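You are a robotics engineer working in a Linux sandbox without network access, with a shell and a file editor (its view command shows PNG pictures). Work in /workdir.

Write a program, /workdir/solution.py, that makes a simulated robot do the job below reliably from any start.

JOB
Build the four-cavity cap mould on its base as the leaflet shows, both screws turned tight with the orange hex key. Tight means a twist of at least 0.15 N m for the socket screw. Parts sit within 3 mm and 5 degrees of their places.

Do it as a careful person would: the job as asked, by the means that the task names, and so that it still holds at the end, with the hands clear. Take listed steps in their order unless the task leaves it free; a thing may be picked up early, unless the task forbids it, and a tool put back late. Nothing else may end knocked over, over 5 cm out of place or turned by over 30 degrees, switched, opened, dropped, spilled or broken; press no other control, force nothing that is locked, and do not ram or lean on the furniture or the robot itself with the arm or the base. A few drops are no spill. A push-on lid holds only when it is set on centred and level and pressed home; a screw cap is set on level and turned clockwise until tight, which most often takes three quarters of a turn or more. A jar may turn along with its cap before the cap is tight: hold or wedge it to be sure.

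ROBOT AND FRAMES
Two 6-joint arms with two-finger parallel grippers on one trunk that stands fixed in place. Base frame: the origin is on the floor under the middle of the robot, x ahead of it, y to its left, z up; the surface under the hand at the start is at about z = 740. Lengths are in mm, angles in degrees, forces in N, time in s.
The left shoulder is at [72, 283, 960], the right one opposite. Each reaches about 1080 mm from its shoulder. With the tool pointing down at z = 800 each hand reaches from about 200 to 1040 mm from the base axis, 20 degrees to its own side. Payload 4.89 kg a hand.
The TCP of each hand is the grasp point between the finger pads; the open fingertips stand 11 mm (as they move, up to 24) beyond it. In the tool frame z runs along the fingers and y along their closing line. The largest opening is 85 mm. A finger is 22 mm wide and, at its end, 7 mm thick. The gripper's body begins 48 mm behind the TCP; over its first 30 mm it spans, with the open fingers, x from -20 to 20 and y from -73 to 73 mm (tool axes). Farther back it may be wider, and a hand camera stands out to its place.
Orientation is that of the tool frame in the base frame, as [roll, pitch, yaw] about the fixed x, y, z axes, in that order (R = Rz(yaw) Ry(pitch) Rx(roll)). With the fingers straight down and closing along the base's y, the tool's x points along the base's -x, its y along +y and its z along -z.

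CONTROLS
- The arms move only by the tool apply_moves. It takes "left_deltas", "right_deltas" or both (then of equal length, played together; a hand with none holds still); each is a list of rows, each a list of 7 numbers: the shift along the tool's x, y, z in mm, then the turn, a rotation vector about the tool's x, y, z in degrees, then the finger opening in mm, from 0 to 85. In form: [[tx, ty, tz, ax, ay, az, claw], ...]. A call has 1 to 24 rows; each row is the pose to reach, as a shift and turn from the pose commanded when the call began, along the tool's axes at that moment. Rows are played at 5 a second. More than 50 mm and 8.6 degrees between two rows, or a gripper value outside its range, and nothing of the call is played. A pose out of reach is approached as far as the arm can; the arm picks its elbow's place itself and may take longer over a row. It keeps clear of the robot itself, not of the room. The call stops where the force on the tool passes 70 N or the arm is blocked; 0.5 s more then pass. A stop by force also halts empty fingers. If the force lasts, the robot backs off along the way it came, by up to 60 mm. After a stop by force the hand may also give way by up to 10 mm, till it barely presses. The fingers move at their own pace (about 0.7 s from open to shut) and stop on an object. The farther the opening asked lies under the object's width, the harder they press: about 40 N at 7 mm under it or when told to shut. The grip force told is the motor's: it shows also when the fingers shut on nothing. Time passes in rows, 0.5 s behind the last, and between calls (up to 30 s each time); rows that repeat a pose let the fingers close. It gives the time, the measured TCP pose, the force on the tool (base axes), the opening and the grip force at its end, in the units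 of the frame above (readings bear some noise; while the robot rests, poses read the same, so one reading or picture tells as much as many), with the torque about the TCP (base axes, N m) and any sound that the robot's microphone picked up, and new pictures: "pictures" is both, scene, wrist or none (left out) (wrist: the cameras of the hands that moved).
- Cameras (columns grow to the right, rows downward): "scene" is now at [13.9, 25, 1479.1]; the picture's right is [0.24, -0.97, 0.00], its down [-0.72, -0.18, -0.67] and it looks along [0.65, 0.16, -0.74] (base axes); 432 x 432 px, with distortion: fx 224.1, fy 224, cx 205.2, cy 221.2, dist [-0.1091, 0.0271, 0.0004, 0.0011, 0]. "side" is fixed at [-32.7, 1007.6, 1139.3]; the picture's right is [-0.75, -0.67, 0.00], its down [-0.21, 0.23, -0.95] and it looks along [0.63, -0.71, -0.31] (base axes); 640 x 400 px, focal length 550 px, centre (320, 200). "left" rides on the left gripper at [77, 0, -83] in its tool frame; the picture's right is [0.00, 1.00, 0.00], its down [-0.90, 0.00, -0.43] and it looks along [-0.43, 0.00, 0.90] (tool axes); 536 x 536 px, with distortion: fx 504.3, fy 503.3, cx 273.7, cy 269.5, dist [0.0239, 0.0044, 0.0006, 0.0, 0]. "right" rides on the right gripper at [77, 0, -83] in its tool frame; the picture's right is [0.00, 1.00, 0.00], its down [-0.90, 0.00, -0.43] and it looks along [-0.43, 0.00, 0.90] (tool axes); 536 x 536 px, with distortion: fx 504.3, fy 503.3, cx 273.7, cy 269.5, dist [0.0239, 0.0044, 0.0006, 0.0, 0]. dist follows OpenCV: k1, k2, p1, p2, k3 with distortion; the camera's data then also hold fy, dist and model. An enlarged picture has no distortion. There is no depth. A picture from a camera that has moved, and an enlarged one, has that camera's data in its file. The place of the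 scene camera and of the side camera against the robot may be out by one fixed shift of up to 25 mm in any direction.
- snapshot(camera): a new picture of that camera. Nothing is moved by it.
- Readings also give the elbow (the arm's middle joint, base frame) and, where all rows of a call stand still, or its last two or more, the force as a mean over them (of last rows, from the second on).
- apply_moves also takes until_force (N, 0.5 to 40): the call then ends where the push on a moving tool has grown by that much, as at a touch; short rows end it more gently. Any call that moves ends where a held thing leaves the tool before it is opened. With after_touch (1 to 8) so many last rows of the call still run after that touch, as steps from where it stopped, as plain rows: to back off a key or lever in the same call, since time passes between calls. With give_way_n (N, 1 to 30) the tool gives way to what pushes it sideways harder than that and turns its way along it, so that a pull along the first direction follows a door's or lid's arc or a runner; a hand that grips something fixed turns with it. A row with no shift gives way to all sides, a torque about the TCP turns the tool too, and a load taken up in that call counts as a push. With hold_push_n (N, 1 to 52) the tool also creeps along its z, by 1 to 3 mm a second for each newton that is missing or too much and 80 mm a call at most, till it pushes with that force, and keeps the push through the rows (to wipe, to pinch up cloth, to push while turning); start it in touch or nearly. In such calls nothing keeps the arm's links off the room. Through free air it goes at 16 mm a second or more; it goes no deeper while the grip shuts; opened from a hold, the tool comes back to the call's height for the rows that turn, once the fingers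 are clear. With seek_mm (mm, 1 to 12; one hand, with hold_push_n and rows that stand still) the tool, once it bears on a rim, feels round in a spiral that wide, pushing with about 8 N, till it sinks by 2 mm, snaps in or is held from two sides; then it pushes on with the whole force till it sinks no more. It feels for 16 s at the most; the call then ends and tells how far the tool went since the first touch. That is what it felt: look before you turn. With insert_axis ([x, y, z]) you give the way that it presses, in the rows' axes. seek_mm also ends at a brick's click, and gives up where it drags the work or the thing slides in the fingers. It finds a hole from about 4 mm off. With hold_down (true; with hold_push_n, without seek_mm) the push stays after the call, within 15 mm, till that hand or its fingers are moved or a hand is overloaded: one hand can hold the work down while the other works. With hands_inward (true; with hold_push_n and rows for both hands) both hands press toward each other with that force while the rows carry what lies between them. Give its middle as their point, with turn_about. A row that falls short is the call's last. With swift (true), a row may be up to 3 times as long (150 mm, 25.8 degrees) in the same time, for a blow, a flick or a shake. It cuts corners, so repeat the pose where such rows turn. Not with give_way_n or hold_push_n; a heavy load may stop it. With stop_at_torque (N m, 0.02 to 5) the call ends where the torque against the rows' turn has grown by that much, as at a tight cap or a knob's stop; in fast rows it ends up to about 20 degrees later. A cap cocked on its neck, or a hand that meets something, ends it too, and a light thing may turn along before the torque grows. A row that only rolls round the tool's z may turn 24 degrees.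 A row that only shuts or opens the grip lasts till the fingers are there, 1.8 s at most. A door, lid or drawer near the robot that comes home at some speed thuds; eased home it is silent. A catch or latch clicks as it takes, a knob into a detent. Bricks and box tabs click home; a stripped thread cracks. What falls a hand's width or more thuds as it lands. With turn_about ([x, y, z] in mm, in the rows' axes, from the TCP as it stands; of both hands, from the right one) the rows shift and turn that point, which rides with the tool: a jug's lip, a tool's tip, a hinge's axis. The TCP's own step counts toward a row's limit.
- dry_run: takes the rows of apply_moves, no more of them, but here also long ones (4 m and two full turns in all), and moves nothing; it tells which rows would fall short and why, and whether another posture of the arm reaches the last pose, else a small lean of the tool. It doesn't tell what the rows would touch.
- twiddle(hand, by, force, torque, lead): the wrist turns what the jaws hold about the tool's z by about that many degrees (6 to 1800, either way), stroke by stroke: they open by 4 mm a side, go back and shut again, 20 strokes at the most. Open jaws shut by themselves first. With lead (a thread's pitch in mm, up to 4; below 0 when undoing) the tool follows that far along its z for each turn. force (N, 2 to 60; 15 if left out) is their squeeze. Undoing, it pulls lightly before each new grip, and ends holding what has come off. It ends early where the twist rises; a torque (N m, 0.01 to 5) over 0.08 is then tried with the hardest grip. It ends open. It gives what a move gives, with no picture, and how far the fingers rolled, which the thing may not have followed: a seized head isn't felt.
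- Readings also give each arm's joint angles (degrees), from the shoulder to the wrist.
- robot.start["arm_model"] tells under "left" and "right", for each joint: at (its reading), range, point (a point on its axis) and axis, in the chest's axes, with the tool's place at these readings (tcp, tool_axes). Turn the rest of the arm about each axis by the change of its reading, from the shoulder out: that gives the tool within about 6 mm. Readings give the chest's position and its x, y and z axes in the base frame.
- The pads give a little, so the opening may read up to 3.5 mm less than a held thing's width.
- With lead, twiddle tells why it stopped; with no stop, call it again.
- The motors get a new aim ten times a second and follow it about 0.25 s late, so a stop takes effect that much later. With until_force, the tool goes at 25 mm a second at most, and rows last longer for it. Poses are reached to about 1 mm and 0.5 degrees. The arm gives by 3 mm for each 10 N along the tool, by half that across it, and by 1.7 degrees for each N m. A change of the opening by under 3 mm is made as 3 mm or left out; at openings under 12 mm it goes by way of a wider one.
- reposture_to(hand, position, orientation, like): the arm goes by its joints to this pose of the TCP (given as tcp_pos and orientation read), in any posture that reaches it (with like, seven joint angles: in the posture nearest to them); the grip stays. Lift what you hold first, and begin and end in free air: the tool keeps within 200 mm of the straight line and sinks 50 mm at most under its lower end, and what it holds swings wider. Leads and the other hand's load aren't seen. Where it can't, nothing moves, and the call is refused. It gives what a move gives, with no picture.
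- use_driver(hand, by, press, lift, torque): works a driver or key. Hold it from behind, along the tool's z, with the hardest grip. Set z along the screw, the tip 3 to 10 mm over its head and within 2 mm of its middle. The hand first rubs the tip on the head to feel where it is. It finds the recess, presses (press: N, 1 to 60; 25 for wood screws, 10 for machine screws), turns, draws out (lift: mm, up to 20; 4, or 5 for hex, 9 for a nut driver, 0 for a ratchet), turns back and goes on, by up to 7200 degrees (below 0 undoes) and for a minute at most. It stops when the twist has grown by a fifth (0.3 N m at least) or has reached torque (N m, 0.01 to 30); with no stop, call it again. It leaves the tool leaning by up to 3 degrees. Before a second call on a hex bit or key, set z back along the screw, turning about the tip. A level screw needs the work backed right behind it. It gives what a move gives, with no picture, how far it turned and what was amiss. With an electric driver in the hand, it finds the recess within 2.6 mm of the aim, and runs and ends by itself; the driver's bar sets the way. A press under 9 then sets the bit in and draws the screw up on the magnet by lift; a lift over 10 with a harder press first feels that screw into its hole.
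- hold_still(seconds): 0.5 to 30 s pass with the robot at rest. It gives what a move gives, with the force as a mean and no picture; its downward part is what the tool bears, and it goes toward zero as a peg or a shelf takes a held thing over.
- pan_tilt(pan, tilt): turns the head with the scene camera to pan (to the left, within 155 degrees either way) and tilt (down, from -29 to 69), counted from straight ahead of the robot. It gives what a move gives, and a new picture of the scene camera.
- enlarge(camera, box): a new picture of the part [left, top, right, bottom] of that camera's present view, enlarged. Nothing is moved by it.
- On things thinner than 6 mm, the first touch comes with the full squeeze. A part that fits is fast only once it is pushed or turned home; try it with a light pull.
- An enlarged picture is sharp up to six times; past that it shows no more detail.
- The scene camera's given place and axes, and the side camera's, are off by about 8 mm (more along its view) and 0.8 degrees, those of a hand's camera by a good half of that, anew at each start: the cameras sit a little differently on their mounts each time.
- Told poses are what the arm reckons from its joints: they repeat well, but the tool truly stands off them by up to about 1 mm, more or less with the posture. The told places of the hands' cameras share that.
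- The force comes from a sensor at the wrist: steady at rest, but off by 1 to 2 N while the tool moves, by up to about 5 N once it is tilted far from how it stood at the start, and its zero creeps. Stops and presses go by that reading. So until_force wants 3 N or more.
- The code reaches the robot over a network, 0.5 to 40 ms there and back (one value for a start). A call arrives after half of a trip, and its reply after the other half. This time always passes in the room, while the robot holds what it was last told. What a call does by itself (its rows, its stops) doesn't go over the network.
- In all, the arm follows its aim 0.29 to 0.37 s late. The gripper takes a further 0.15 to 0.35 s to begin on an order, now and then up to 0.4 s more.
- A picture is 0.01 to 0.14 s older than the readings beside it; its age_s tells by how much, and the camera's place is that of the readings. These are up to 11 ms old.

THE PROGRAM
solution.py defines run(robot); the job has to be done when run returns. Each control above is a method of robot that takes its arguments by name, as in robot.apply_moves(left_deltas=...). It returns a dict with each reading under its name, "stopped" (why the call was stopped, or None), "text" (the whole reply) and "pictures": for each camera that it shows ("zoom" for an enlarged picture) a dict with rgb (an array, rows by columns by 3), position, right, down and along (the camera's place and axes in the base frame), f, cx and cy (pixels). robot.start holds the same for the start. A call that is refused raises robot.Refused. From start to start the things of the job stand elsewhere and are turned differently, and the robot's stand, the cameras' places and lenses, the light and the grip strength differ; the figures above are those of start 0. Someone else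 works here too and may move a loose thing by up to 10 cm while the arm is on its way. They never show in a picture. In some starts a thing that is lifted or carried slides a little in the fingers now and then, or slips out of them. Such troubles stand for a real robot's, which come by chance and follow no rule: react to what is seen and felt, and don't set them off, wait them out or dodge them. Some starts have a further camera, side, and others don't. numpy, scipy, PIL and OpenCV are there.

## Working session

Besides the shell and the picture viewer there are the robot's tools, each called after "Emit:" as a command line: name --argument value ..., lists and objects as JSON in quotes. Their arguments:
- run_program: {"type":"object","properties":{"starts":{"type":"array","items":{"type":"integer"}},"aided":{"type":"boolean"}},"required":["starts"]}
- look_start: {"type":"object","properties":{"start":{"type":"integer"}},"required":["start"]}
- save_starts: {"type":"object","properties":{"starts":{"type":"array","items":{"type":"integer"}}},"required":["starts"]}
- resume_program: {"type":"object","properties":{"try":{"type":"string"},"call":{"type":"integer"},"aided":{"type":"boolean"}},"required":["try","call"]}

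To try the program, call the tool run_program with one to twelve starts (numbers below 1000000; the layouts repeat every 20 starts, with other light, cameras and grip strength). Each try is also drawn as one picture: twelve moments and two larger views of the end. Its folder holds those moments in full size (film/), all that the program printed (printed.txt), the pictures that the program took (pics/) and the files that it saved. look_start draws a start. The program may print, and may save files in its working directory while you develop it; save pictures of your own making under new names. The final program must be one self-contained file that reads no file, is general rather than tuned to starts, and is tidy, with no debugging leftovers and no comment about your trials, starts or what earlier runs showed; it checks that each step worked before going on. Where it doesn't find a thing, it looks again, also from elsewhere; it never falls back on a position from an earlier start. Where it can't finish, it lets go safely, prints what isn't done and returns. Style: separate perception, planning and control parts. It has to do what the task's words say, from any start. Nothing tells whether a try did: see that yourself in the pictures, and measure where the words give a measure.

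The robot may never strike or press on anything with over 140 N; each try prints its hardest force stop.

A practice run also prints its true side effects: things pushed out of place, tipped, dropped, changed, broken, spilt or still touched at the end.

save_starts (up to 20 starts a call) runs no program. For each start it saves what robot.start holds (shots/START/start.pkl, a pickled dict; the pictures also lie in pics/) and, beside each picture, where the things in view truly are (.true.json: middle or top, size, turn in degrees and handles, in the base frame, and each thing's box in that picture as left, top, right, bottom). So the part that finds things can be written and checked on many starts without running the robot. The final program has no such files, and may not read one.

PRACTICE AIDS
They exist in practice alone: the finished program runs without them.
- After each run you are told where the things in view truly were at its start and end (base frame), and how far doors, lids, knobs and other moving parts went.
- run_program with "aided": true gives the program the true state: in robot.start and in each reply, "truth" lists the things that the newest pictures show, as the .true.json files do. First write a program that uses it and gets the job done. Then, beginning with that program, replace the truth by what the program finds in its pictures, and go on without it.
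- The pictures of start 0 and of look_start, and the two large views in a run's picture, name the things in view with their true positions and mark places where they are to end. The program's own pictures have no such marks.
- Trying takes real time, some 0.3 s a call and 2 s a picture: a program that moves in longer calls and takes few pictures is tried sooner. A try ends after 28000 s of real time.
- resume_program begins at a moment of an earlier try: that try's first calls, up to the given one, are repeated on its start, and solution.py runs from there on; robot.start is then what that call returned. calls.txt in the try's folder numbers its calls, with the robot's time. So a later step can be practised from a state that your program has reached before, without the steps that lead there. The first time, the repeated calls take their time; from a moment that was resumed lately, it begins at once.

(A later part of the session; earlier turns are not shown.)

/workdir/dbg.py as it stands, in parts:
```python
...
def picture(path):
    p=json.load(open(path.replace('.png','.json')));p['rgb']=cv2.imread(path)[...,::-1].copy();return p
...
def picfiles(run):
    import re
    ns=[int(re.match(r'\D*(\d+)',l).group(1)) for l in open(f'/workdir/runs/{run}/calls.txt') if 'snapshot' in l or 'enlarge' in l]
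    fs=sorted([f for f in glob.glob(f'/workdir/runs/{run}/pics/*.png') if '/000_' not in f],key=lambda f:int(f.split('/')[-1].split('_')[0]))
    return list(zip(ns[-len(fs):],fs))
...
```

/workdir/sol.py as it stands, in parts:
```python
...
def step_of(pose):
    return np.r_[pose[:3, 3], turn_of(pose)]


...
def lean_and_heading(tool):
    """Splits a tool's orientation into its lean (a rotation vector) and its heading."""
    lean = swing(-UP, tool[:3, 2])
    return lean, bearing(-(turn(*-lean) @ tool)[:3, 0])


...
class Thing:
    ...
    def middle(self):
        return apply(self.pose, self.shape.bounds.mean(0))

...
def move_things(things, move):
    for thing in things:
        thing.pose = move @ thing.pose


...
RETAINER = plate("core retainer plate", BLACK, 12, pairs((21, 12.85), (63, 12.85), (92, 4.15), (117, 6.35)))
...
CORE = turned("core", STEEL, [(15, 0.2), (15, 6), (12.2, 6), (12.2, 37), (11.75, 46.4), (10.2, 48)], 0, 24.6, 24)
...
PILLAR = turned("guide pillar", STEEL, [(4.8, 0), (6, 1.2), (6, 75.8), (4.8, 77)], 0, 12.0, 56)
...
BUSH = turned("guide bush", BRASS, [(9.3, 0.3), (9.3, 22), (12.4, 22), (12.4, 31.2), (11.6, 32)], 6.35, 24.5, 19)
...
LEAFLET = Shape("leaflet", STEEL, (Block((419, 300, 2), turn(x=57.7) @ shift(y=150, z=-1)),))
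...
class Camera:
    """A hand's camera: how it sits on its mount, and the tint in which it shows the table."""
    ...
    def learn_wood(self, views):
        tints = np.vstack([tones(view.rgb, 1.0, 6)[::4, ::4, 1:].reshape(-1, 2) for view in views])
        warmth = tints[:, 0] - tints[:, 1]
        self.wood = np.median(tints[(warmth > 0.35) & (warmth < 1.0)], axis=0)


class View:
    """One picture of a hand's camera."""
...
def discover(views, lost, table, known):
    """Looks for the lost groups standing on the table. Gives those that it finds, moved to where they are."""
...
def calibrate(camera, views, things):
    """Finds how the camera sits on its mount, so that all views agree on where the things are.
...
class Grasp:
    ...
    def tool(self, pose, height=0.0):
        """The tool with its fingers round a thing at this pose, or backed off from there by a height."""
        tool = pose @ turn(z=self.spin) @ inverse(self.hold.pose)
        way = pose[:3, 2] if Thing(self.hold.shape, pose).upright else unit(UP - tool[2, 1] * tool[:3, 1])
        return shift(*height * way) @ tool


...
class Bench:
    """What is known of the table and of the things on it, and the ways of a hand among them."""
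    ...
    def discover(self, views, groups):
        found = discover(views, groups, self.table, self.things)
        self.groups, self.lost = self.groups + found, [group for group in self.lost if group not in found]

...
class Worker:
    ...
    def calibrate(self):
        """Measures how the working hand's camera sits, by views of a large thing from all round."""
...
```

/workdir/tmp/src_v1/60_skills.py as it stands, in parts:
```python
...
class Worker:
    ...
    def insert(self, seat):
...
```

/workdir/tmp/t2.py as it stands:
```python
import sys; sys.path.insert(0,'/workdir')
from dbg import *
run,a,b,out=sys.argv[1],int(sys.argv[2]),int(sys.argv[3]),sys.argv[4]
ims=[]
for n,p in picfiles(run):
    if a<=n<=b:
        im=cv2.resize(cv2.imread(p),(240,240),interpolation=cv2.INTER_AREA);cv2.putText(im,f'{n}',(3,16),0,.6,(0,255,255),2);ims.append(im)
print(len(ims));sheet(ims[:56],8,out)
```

View /workdir/tmp/a.png

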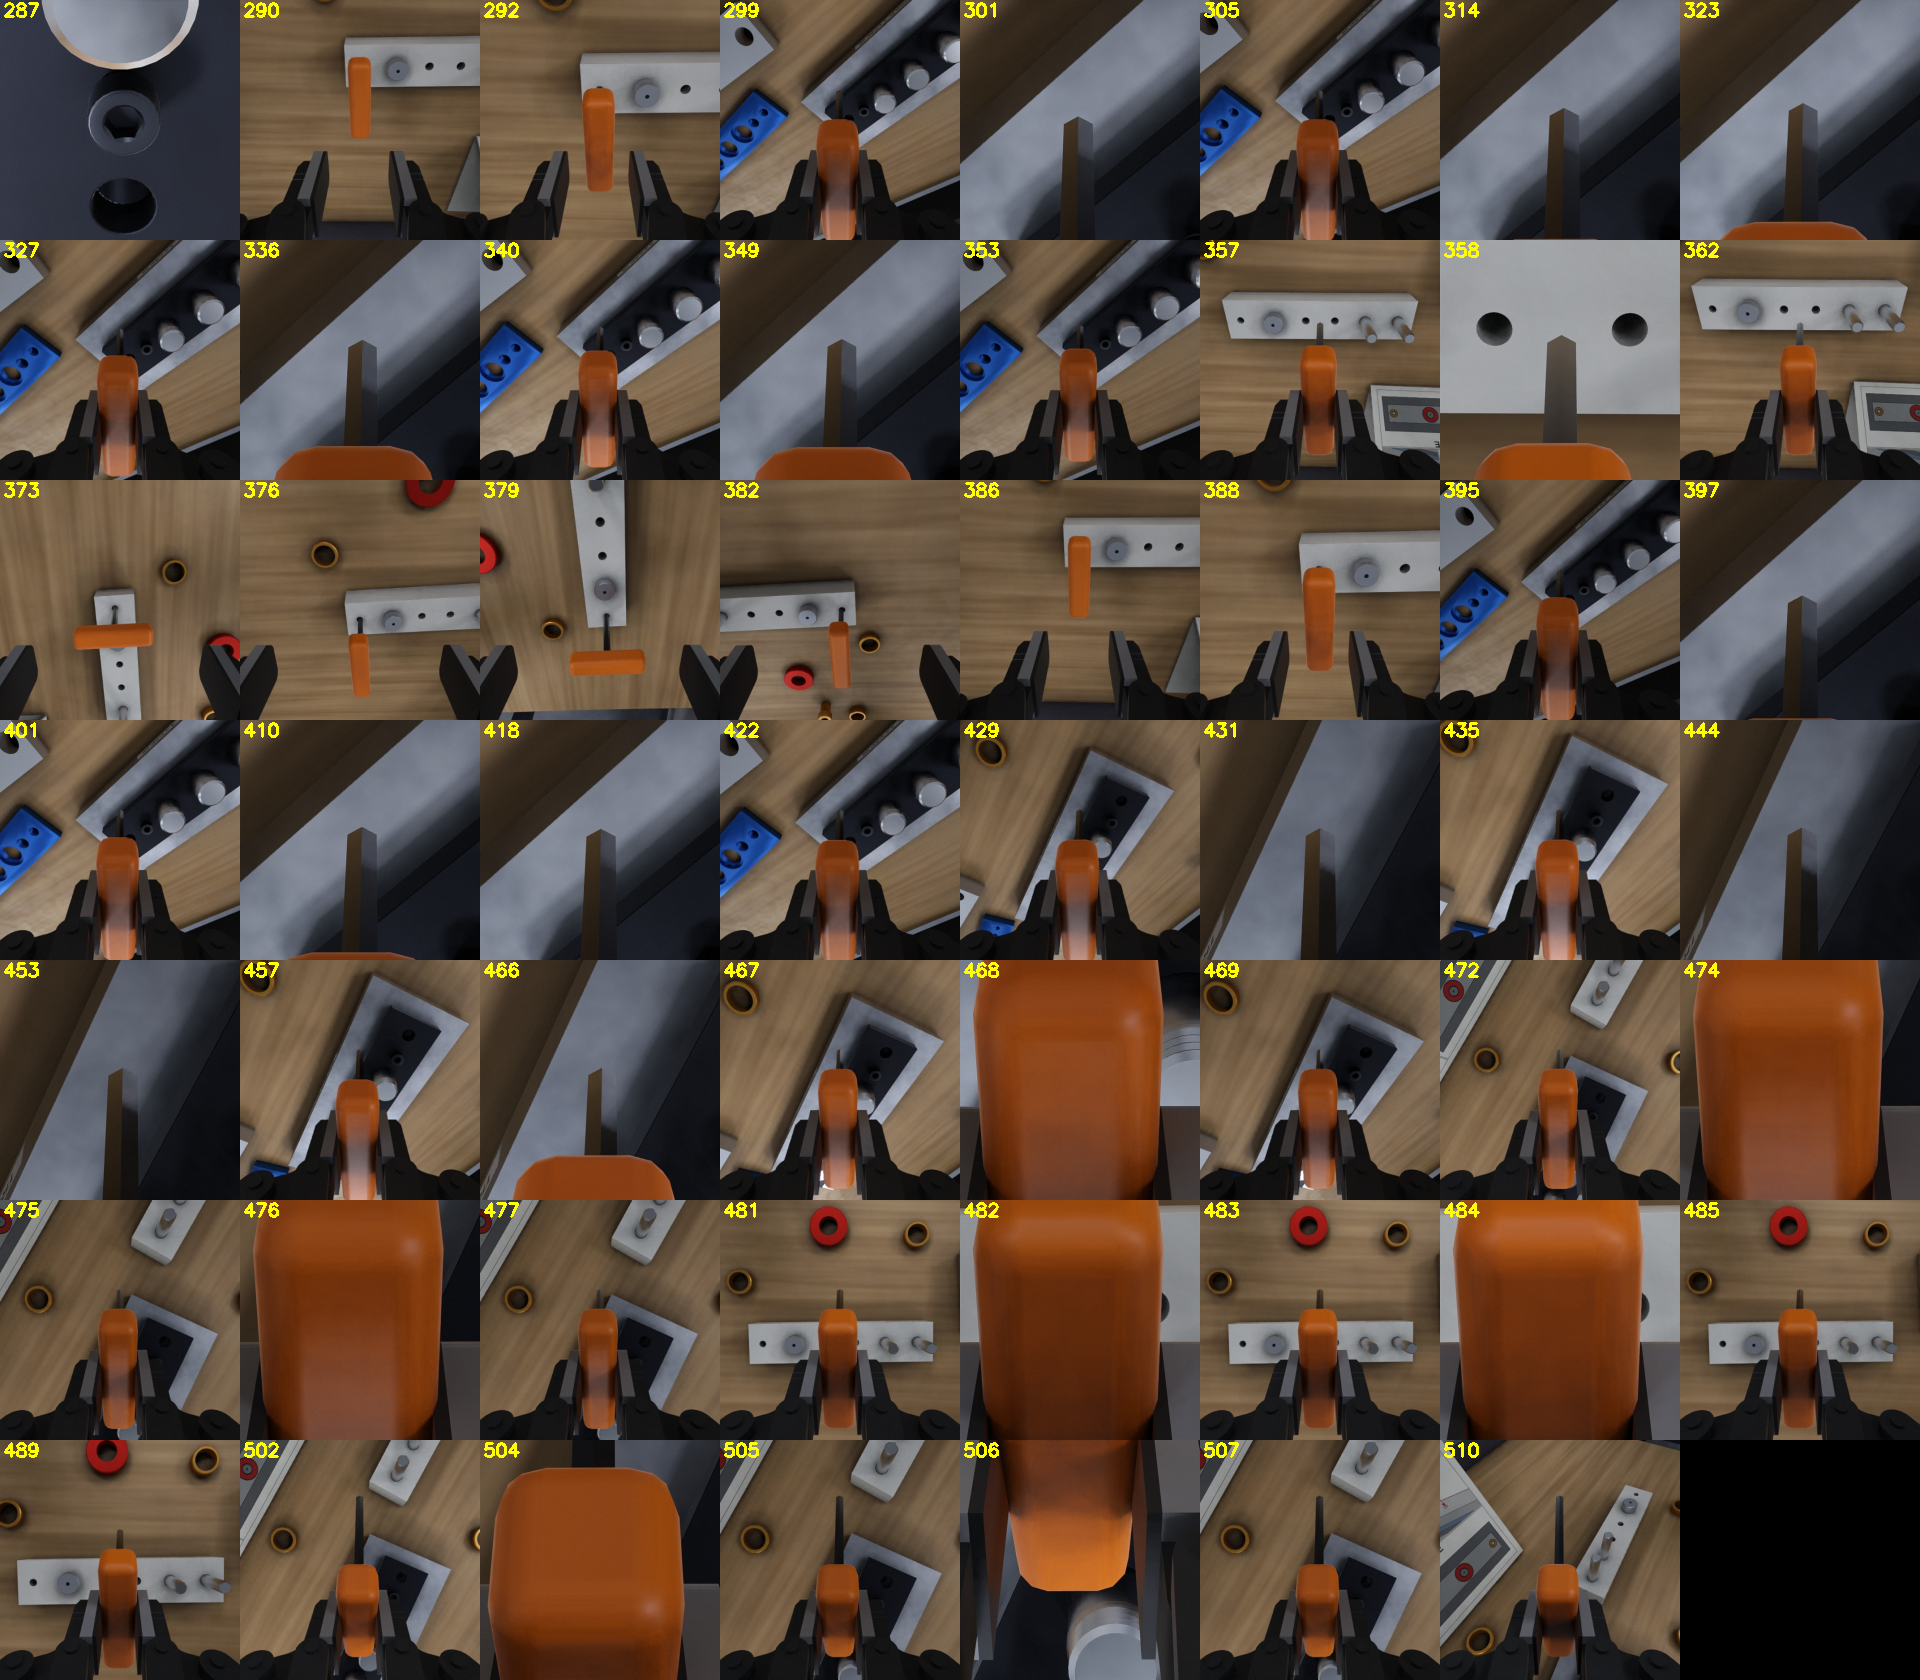

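View /workdir/tmp/b.png

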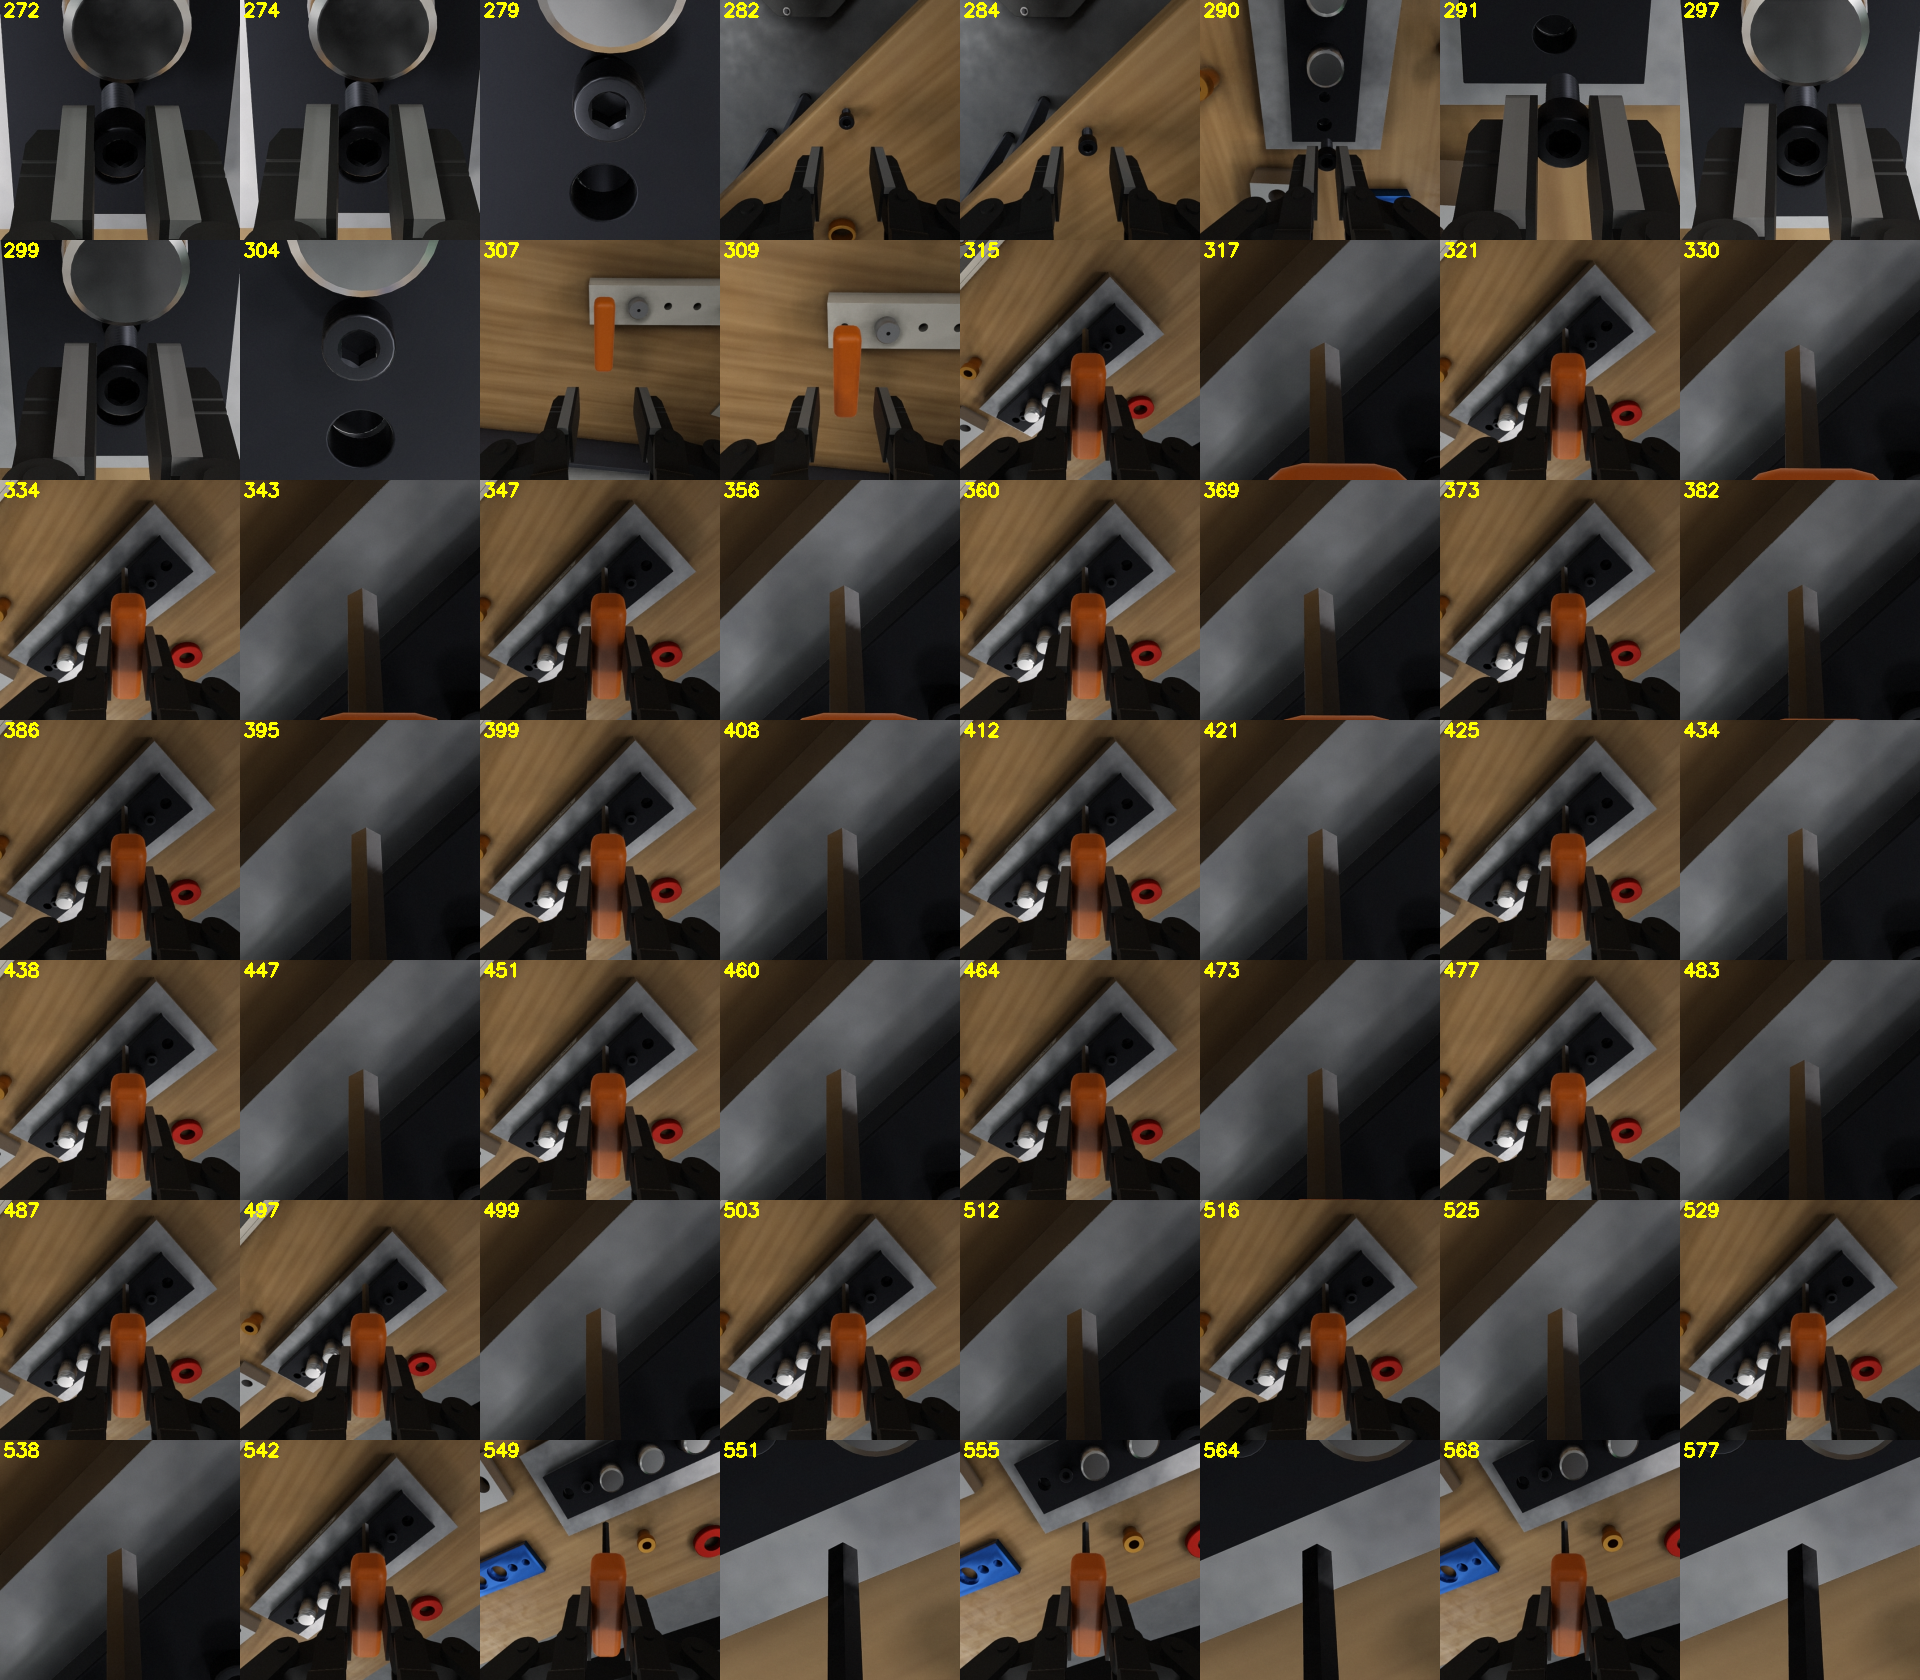

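```bash
cd /workdir && python3 tmp/t2.py 049_start206 577 1130 tmp/b.png; sed -n 128,263p src/30_perception.py; tail -14 src/50_control.py; grep -n "class HexRod" -A26 src/20_kit.py
```

```text
65


def edge_pixels(view, edges):
    pixels = view.project(edges[:, 0])
    directions = unit(view.project(edges[:, 0] + 0.1 * edges[:, 1]) - pixels)
    return pixels, directions[:, ::-1] * [1, -1]


def carried(edges, move):
    return np.stack([apply(move, edges[:, 0]), edges[:, 1] @ move[:3, :3].T], axis=1)


def unhidden(points, eye, things):
    """Which points have none of the things between them and the eye."""
    strides = np.minimum(0.6 * 1.25 ** np.arange(44), np.linspace(4, 9, 44))
    reaches = np.minimum(np.cumsum(strides), length(eye - points)[:, None])
    rays = points[:, None] + unit(eye - points)[:, None] * reaches[..., None]
    free = np.ones(len(points), bool)
    for thing in things:
        free[free] = (thing.distance(rays[free], 0.0) > -0.12).all(1)
    return free


def visible_edges(view, things, others=(), held=False):
    edges = np.vstack([carried(thing.shape.edges(apply(inverse(thing.pose), view.eye)), thing.pose)
                       for thing in things])
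    edges = edges[view.frames(edges[:, 0]) if held else view.shows(edges[:, 0])]
    return edges[unhidden(edges[:, 0], view.eye, [*things, *others])]


def match_edges(view, edges, band):
    """For each model edge point: the nearest picture edge within a band, its normal, a weight."""
    pixels, normals = edge_pixels(view, edges)
    offsets = np.arange(-np.ceil(2 * band), np.ceil(2 * band) + 1) / 2
    across, along = edge_contrast(view, pixels[:, None] + offsets[:, None] * normals[:, None], normals[:, None], 0.8)
    before, here, after = across[:, :-2], across[:, 1:-1], across[:, 2:]
    merit = edge_likeness(here, along[:, 1:-1]) * ((here >= before) & (here > after))
    best = np.arange(len(edges)), (merit * here**0.1 * np.exp(-((offsets[1:-1] / band) ** 2))).argmax(1)
    peak = (before[best] - after[best]) / np.minimum(before[best] - 2 * here[best] + after[best], -1e-9)
    found = offsets[1:-1][best[1]] + np.clip(peak, -1, 1) / 4
    return pixels + found[:, None] * normals, normals, merit[best] ** 2


@dataclass
class Fit:
    """A rigid move that lays the model on the picture, and the share of its edges found there."""

    move: np.ndarray
    support: float = 0.0
    count: int = 0


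class Locator:
    """Finds things that stay together in some views, within a leeway about the axes of a pivot."""

    def __init__(self, views, things, pivot, leeway, others=(), held=False, grain=0.8):
        self.views, self.things, self.others, self.held = views, things, others, held
        self.pivot, self.leeway = pivot, np.array(leeway, float)
        self.pixel = np.mean([view.pixel_size(pivot[:3, 3]) for view in views])
        self.grain = max(grain, 1.5 * self.pixel, self.leeway[:3].max() / 9)

    def best(self):
        fits = [(self.refined(step), step) for step in [np.zeros(6), *self.likely_steps()]]
        return max(fits, key=lambda pair: pair[0].support - 0.01 * pair[1].any())[0]

    def move(self, step):
        return self.pivot @ motion(step) @ inverse(self.pivot)

    def outlines(self, step):
        """Each view with the edges that it would show after a step, given as they lie before it."""
        things = moved(self.things, self.move(step))
        shown = {view: visible_edges(view, things, self.others, self.held) for view in self.views}
        return {view: carried(edges, inverse(self.move(step))) for view, edges in shown.items() if len(edges) >= 12}

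    def pixels(self, outlines, step):
        return np.vstack([view.project(apply(self.move(step), edges[:, 0])) for view, edges in outlines.items()])

    def likeness(self, outlines, step, shifts, blur, most):
        """For each further shift after a step, the share of the edges that the views show."""
        parts = []
        for view, edges in outlines.items():
            edges = carried(edges[:: 1 + len(edges) // most], self.move(step))
            pixels = view.project(edges[:, 0] + (shifts @ self.pivot[:3, :3].T)[:, None])
            contrast = edge_contrast(view, pixels, edge_pixels(view, edges)[1], round(max(0.8, blur), 1))
            parts.append(edge_likeness(*contrast))
        return np.hstack(parts).mean(1)

    def grids(self, outlines):
        """The shifts and the turns to try: each axis spaced by what it alone changes in the pictures."""
        axes, pixels = np.flatnonzero(self.leeway > 0.5), self.pixels(outlines, np.zeros(6))
        flows = [(self.pixels(outlines, np.eye(6)[axis]) - pixels).ravel() for axis in axes]
        own_flows = np.abs(np.diag(np.linalg.qr(np.transpose(flows), mode="r"))) / np.sqrt(len(pixels))
        values = [[0.0]] * 6
        for axis, flow in zip(axes, own_flows):
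            spacing = min(8.0, self.grain / self.pixel / max(flow, 1e-6))
            count = np.round(self.leeway[axis] / spacing - 0.2)
            values[axis] = np.arange(-count, count + 1) * spacing
        return np.array(list(product(*values[:3]))), np.array(list(product(*values[3:])))

    def likely_steps(self, wanted=4):
        """Tries a grid of shifts and turns against the blurred pictures."""
        if not (unturned := self.outlines(np.zeros(6))):
            return []
        (shifts, rotations), ranked = self.grids(unturned), []
        for rotation in rotations:
            step = np.r_[0, 0, 0, rotation]
            if outlines := self.outlines(step) if length(rotation) > 6 else unturned:
                scores = self.likeness(outlines, step, shifts, 0.45 * self.grain / self.pixel, 200)
                for _ in range(2):
                    top = scores.argmax()
                    ranked.append((scores[top], np.r_[shifts[top], rotation]))
                    scores[length(shifts - shifts[top]) < 2.1 * self.grain] = 0
        return [step for score, step in sorted(ranked, key=lambda pair: -pair[0])[:wanted] if score and step.any()]

    def refined(self, step, bands=(1.5, 1.2, 0.9, 0.7, 0.7)):
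        """Draws the model onto the nearest edges in ever narrower bands, by robust least squares."""
        if not (outlines := self.outlines(step)):
            return Fit(np.eye(4))
        noise = np.hypot(0.3, 0.15 / self.pixel)
        stiffness = np.diag(np.maximum(self.leeway / 2, 1e-4) ** -2)
        for band in np.maximum(np.array(bands) * self.grain / self.pixel, 2.0):
            matches = [match_edges(view, carried(edges, self.move(step)), band) for view, edges in outlines.items()]
            targets, normals, weights = map(np.concatenate, zip(*matches))

            def misses(trial):
                return ((self.pixels(outlines, trial) - targets) * normals).sum(1)

            miss = misses(step)
            slope = np.array([misses(step + 0.01 * axis) - miss for axis in np.eye(6)]).T / 0.01
            for _ in range(3):
                trust = weights / (1 + (miss / max(1.2, band / 3)) ** 2) * 30 / len(miss) / noise**2
                weighted = slope.T * trust
                change = np.linalg.solve(weighted @ slope + stiffness, -weighted @ miss - stiffness @ step)
                step, miss = step + change, miss + slope @ change
        support, = self.likeness(outlines, step, np.zeros((1, 3)), 0.2 / self.pixel, 2000)
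        return Fit(self.move(step), float(support), len(miss))

    def look(self):
        return self.view_of(self.robot.snapshot(camera=self.side)["pictures"][self.side])

    def look_closer(self, point, radius):
        """An enlarged view of what lies around a point."""
        view = self.first_view
        point = apply(view.tool @ inverse(self.pose), point)
        half = np.clip(radius / view.pixel_size(point), 45, view.size.min() / 2)
        middle = np.clip(view.project(point), half, view.size - half)
        box = [int(value) for value in np.r_[middle - half, middle + half]]
        return self.view_of(self.robot.enlarge(camera=self.side, box=box)["pictures"]["zoom"])


58:class HexRod:
59-    """A six-sided upright rod, one corner toward x."""
60-
61-    def __init__(self, width, low, high):
62-        self.width, self.rise = width, (high - low) * UP
63-        self.corners = np.array([apply(turn(z=angle), [width / np.sqrt(3), 0, low]) for angle in range(0, 360, 60)])
64-        self.bounds = np.array([self.corners.min(0), self.corners.max(0) + self.rise])
65-
66-    def distance(self, points):
67-        aside = (points @ unit(np.cross(UP, self.corners)).T).max(-1) - self.width / 2
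68-        return np.max([aside, self.bounds[0, 2] - points[..., 2], points[..., 2] - self.bounds[1, 2]], axis=0)
69-
70-    def edges(self, eye):
71-        order = (self.corners @ np.cross(UP, eye)).argsort()
72-        return ([line(corner, corner + self.rise) for corner in self.corners[order[[0, -1]]]]
73-                + [line(*pair) for pair in zip(self.corners, np.roll(self.corners, 1, axis=0))])
74-
75-
76-class Block:
77-    """A box about the origin of its frame, its edges sharp or rounded."""
78-
79-    def __init__(self, size, frame=None, rounding=0.0):
80-        self.frame = shift(z=size[2] / 2) if frame is None else frame
81-        self.half, self.rounding = np.array(size) / 2 - rounding, rounding
82-        corners = apply(self.frame, np.array(list(product((-0.5, 0.5), repeat=3))) * size)
83-        self.bounds = np.array([corners.min(0), corners.max(0)])
84-
```

View /workdir/tmp/b.png

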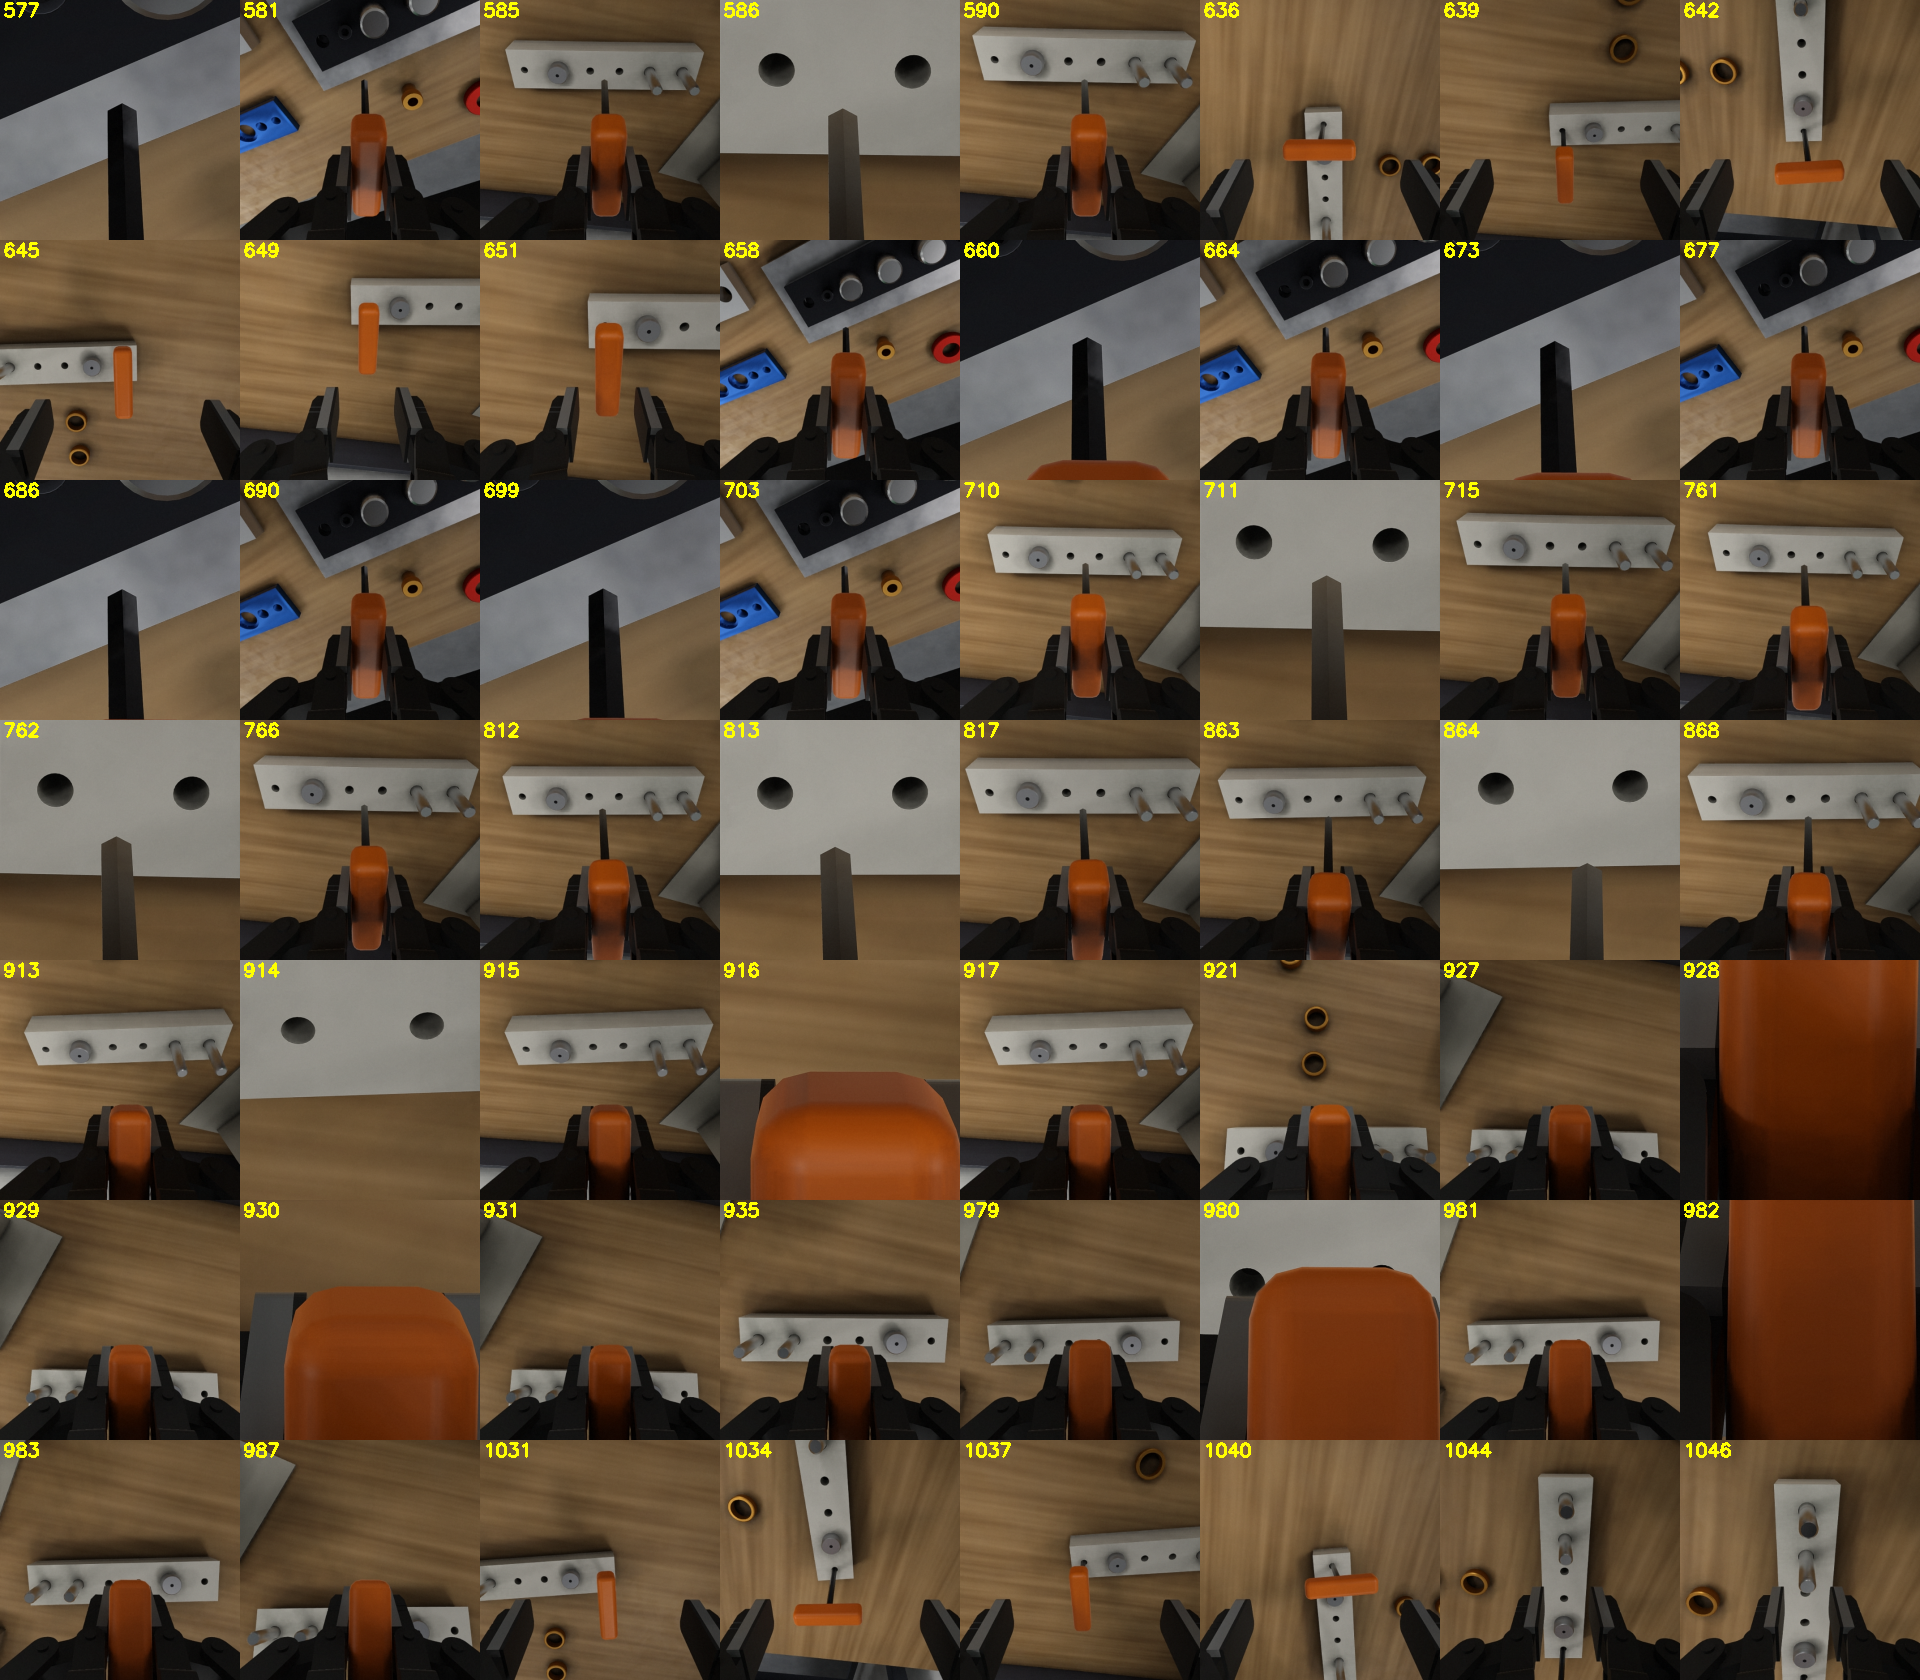

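```bash
cd /workdir && cat > tmp/t3.py <<'E'
import sys; sys.path.insert(0,'/workdir')
from dbg import *
cv2.setNumThreads(1)
run=sys.argv[1]
pf=[(n,p) for n,p in picfiles(run) if n>2]
cams={'left':Camera(),'right':Camera()}
side=lambda p:p.split('_')[-1][:-4]
V=lambda p:View(picture(p),cams[side(p)],85)
sv=[V(p) for n,p in pf[:8]]
for c in cams.values(): c.learn_wood([v for v in sv if v.camera is c])
b=Bench();b.discover(sv,b.lost);print('lost',[g[0].shape.name for g in b.lost],[(n,side(p)[0]) for n,p in pf[:30]])
rest=pf[8:]
for s in ('right','left'):
    own=[V(p) for n,p in rest[:5] if side(p)==s];rest=rest[len(own):]
    lm=[g for g in b.groups if g[0].shape is not LEAFLET]
    for g,m in zip(lm,calibrate(cams[s],[v for v in sv if v.camera is cams[s]]+own,[g[0] for g in lm])): move_things(g,m)
    print(s,step_of(cams[s].mount),b.mould[0].middle,b.holder[0].middle)
print([(t.shape.name[-5:],*t.middle.round(1).tolist()) for t in b.things if t.shape in (CORE,PILLAR,RETAINER,BUSH)])
pickle.dump(({k:c.__dict__ for k,c in cams.items()},[[(t.shape.name,t.pose) for t in g] for g in b.groups]),open(f'tmp/{run}.pkl','wb'))
E
(timeout 200 python3 tmp/t3.py 049_start194 > tmp/o194.txt 2>&1 &) ; timeout 200 python3 tmp/t3.py 049_start206; cat tmp/o194.txt
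python3 - <<'E'
import sys; sys.path.insert(0,'/workdir')
from dbg import *
for run,a,b in (('049_start206',305,990),('049_start194',290,510)):
  print(run)
  out=[]
  for n,p in picfiles(run):
    if a<=n<=b and not p.endswith('zoom.png'):
        v=View(picture(p),Camera(),18);lean,h=lean_and_heading(v.tool)
        up=v.tool[2,:3]
        out.append(f'{n}:{np.degrees(np.arcsin(up[0])):.1f},{np.degrees(np.arcsin(up[1])):.1f} z{v.tool[2,3]:.0f}')
  print(' | '.join(out))
E
```

```text
lost ['leaflet'] [(7, 'r'), (10, 'r'), (13, 'r'), (16, 'r'), (21, 'l'), (24, 'l'), (27, 'l'), (30, 'l'), (37, 'r'), (40, 'r'), (43, 'r'), (46, 'r'), (51, 'l'), (54, 'l'), (57, 'l'), (60, 'l'), (67, 'r'), (70, 'r'), (73, 'r'), (76, 'r'), (79, 'r'), (85, 'l'), (88, 'l'), (91, 'l'), (94, 'l'), (97, 'l'), (100, 'l'), (102, 'l'), (108, 'l'), (109, 'z')]
right [ 0.31  6.07 -1.08 -0.25 -0.01  0.  ] [510.16 185.62 753.62] [ 650.06 -116.75  758.12]
left [ -4.34  -1.79 -17.82  -0.38   0.57  -0.4 ] [511.35 185.66 752.84] [ 651.28 -116.61  757.34]
[('plate', 365.8, 428.7, 746.3), ('illar', 635.9, -22.9, 783.8), ('illar', 642.4, -62.3, 783.8), (' bush', 407.4, 253.3, 756.5), (' bush', 624.9, 261.9, 756.5), ('core', 396.3, 15.8, 764.4), ('core', 319.7, 94.9, 764.4), ('core', 623.8, 97.5, 764.4), ('core', 377.5, 80.9, 764.4)]
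lost [] [(7, 'r'), (10, 'r'), (13, 'r'), (16, 'r'), (21, 'l'), (24, 'l'), (27, 'l'), (30, 'l'), (37, 'r'), (40, 'r'), (43, 'r'), (46, 'r'), (49, 'r'), (56, 'l'), (59, 'l'), (62, 'l'), (65, 'l'), (68, 'l'), (71, 'l'), (73, 'l'), (79, 'l'), (80, 'z'), (88, 'z'), (91, 'l'), (93, 'l'), (102, 'l'), (105, 'l'), (108, 'l'), (111, 'l'), (114, 'l')]
right [ 1.08  1.86 -2.85 -0.07 -0.26  0.1 ] [429.27 151.28 751.01] [ 510.65 -159.7   755.51]
left [ 1.98 -0.64  1.38  0.21  0.04  0.2 ] [429.19 152.85 752.79] [ 510.65 -159.7   757.29]
[('plate', 269.9, 372.6, 746.3), ('illar', 507.7, -64.7, 783.8), ('illar', 509.0, -104.7, 783.8), (' bush', 279.7, -219.3, 756.4), (' bush', 254.3, 48.5, 756.4), ('core', 370.7, -260.8, 764.4), ('core', 587.0, 221.8, 764.4), ('core', 234.5, 123.7, 764.4), ('core', 586.7, -58.8, 764.4)]
049_start206
307:-8.1,0.1 z957 | 309:-7.5,0.0 z898 | 315:-8.2,0.2 z955 | 321:-7.9,0.0 z924 | 334:-6.7,-0.4 z924 | 347:-7.1,-0.3 z924 | 360:-7.6,-0.0 z924 | 373:-7.6,-0.3 z924 | 386:-7.7,0.1 z924 | 399:-8.7,0.1 z923 | 412:-8.5,-0.4 z923 | 425:-8.9,-0.2 z923 | 438:-8.3,-0.5 z924 | 451:-8.6,-0.5 z924 | 464:-8.2,-0.5 z924 | 477:-8.7,-0.3 z923 | 487:-8.5,-0.3 z924 | 497:-9.2,-0.8 z954 | 503:-9.3,-0.3 z924 | 516:-9.3,-0.4 z923 | 529:-9.5,-0.4 z923 | 542:-9.5,-0.5 z924 | 549:-9.5,-0.4 z954 | 555:-9.5,-0.4 z924 | 568:-10.4,-0.5 z923 | 581:-10.9,0.1 z923 | 585:-11.2,0.1 z952 | 590:-11.2,0.4 z932 | 636:10.0,-0.1 z954 | 639:-5.0,0.1 z941 | 642:-5.1,0.1 z940 | 645:9.8,0.1 z953 | 649:-7.8,-0.1 z958 | 651:-3.4,-0.8 z898 | 658:-7.9,0.0 z954 | 664:-8.0,0.0 z924 | 677:-7.6,-0.7 z925 | 690:-8.2,-0.0 z924 | 703:-8.5,0.2 z924 | 710:-8.1,-0.0 z953 | 715:-8.6,0.1 z932 | 761:-9.5,-0.2 z953 | 766:-9.8,-0.4 z924 | 812:-11.1,0.6 z944 | 817:-11.6,0.3 z914 | 863:-12.2,1.3 z936 | 868:-12.2,1.3 z907 |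 913:-20.9,0.4 z926 | 915:-20.9,0.3 z926 | 917:-20.9,0.3 z926 | 921:34.8,0.2 z912 | 927:35.5,-0.4 z932 | 929:35.5,-0.3 z932 | 931:35.5,-0.3 z932 | 935:16.3,-0.3 z901 | 979:16.3,-0.5 z922 | 981:16.3,-0.5 z921 | 983:16.3,-0.5 z921 | 987:37.5,-0.2 z897
049_start194
290:-8.2,0.3 z956 | 292:-7.1,0.2 z897 | 299:-8.0,-0.0 z953 | 305:-8.0,-0.0 z924 | 327:-7.1,0.4 z926 | 340:-7.2,-0.1 z932 | 353:-7.0,0.2 z936 | 357:-7.2,0.0 z966 | 362:-7.2,0.0 z949 | 373:9.8,0.3 z954 | 376:-5.1,0.1 z940 | 379:-5.1,-0.0 z940 | 382:-5.2,-0.3 z940 | 386:-7.8,0.1 z957 | 388:-7.3,0.1 z897 | 395:-7.8,-0.1 z954 | 401:-8.1,0.1 z924 | 422:-6.9,-0.0 z922 | 429:-7.2,0.3 z952 | 435:-7.2,0.3 z921 | 457:-7.5,0.3 z922 | 467:-7.4,0.4 z921 | 469:-7.4,0.4 z921 | 472:21.8,-0.1 z952 | 475:21.7,-0.1 z922 | 477:21.8,-0.1 z922 | 481:22.3,-0.1 z952 | 483:22.3,-0.1 z952 | 485:22.3,-0.1 z952 | 489:22.3,-0.1 z922 | 502:21.1,-0.5 z942 | 505:21.4,-0.2 z913 | 507:21.4,-0.2 z913 | 510:59.6,-0.1 z932
```

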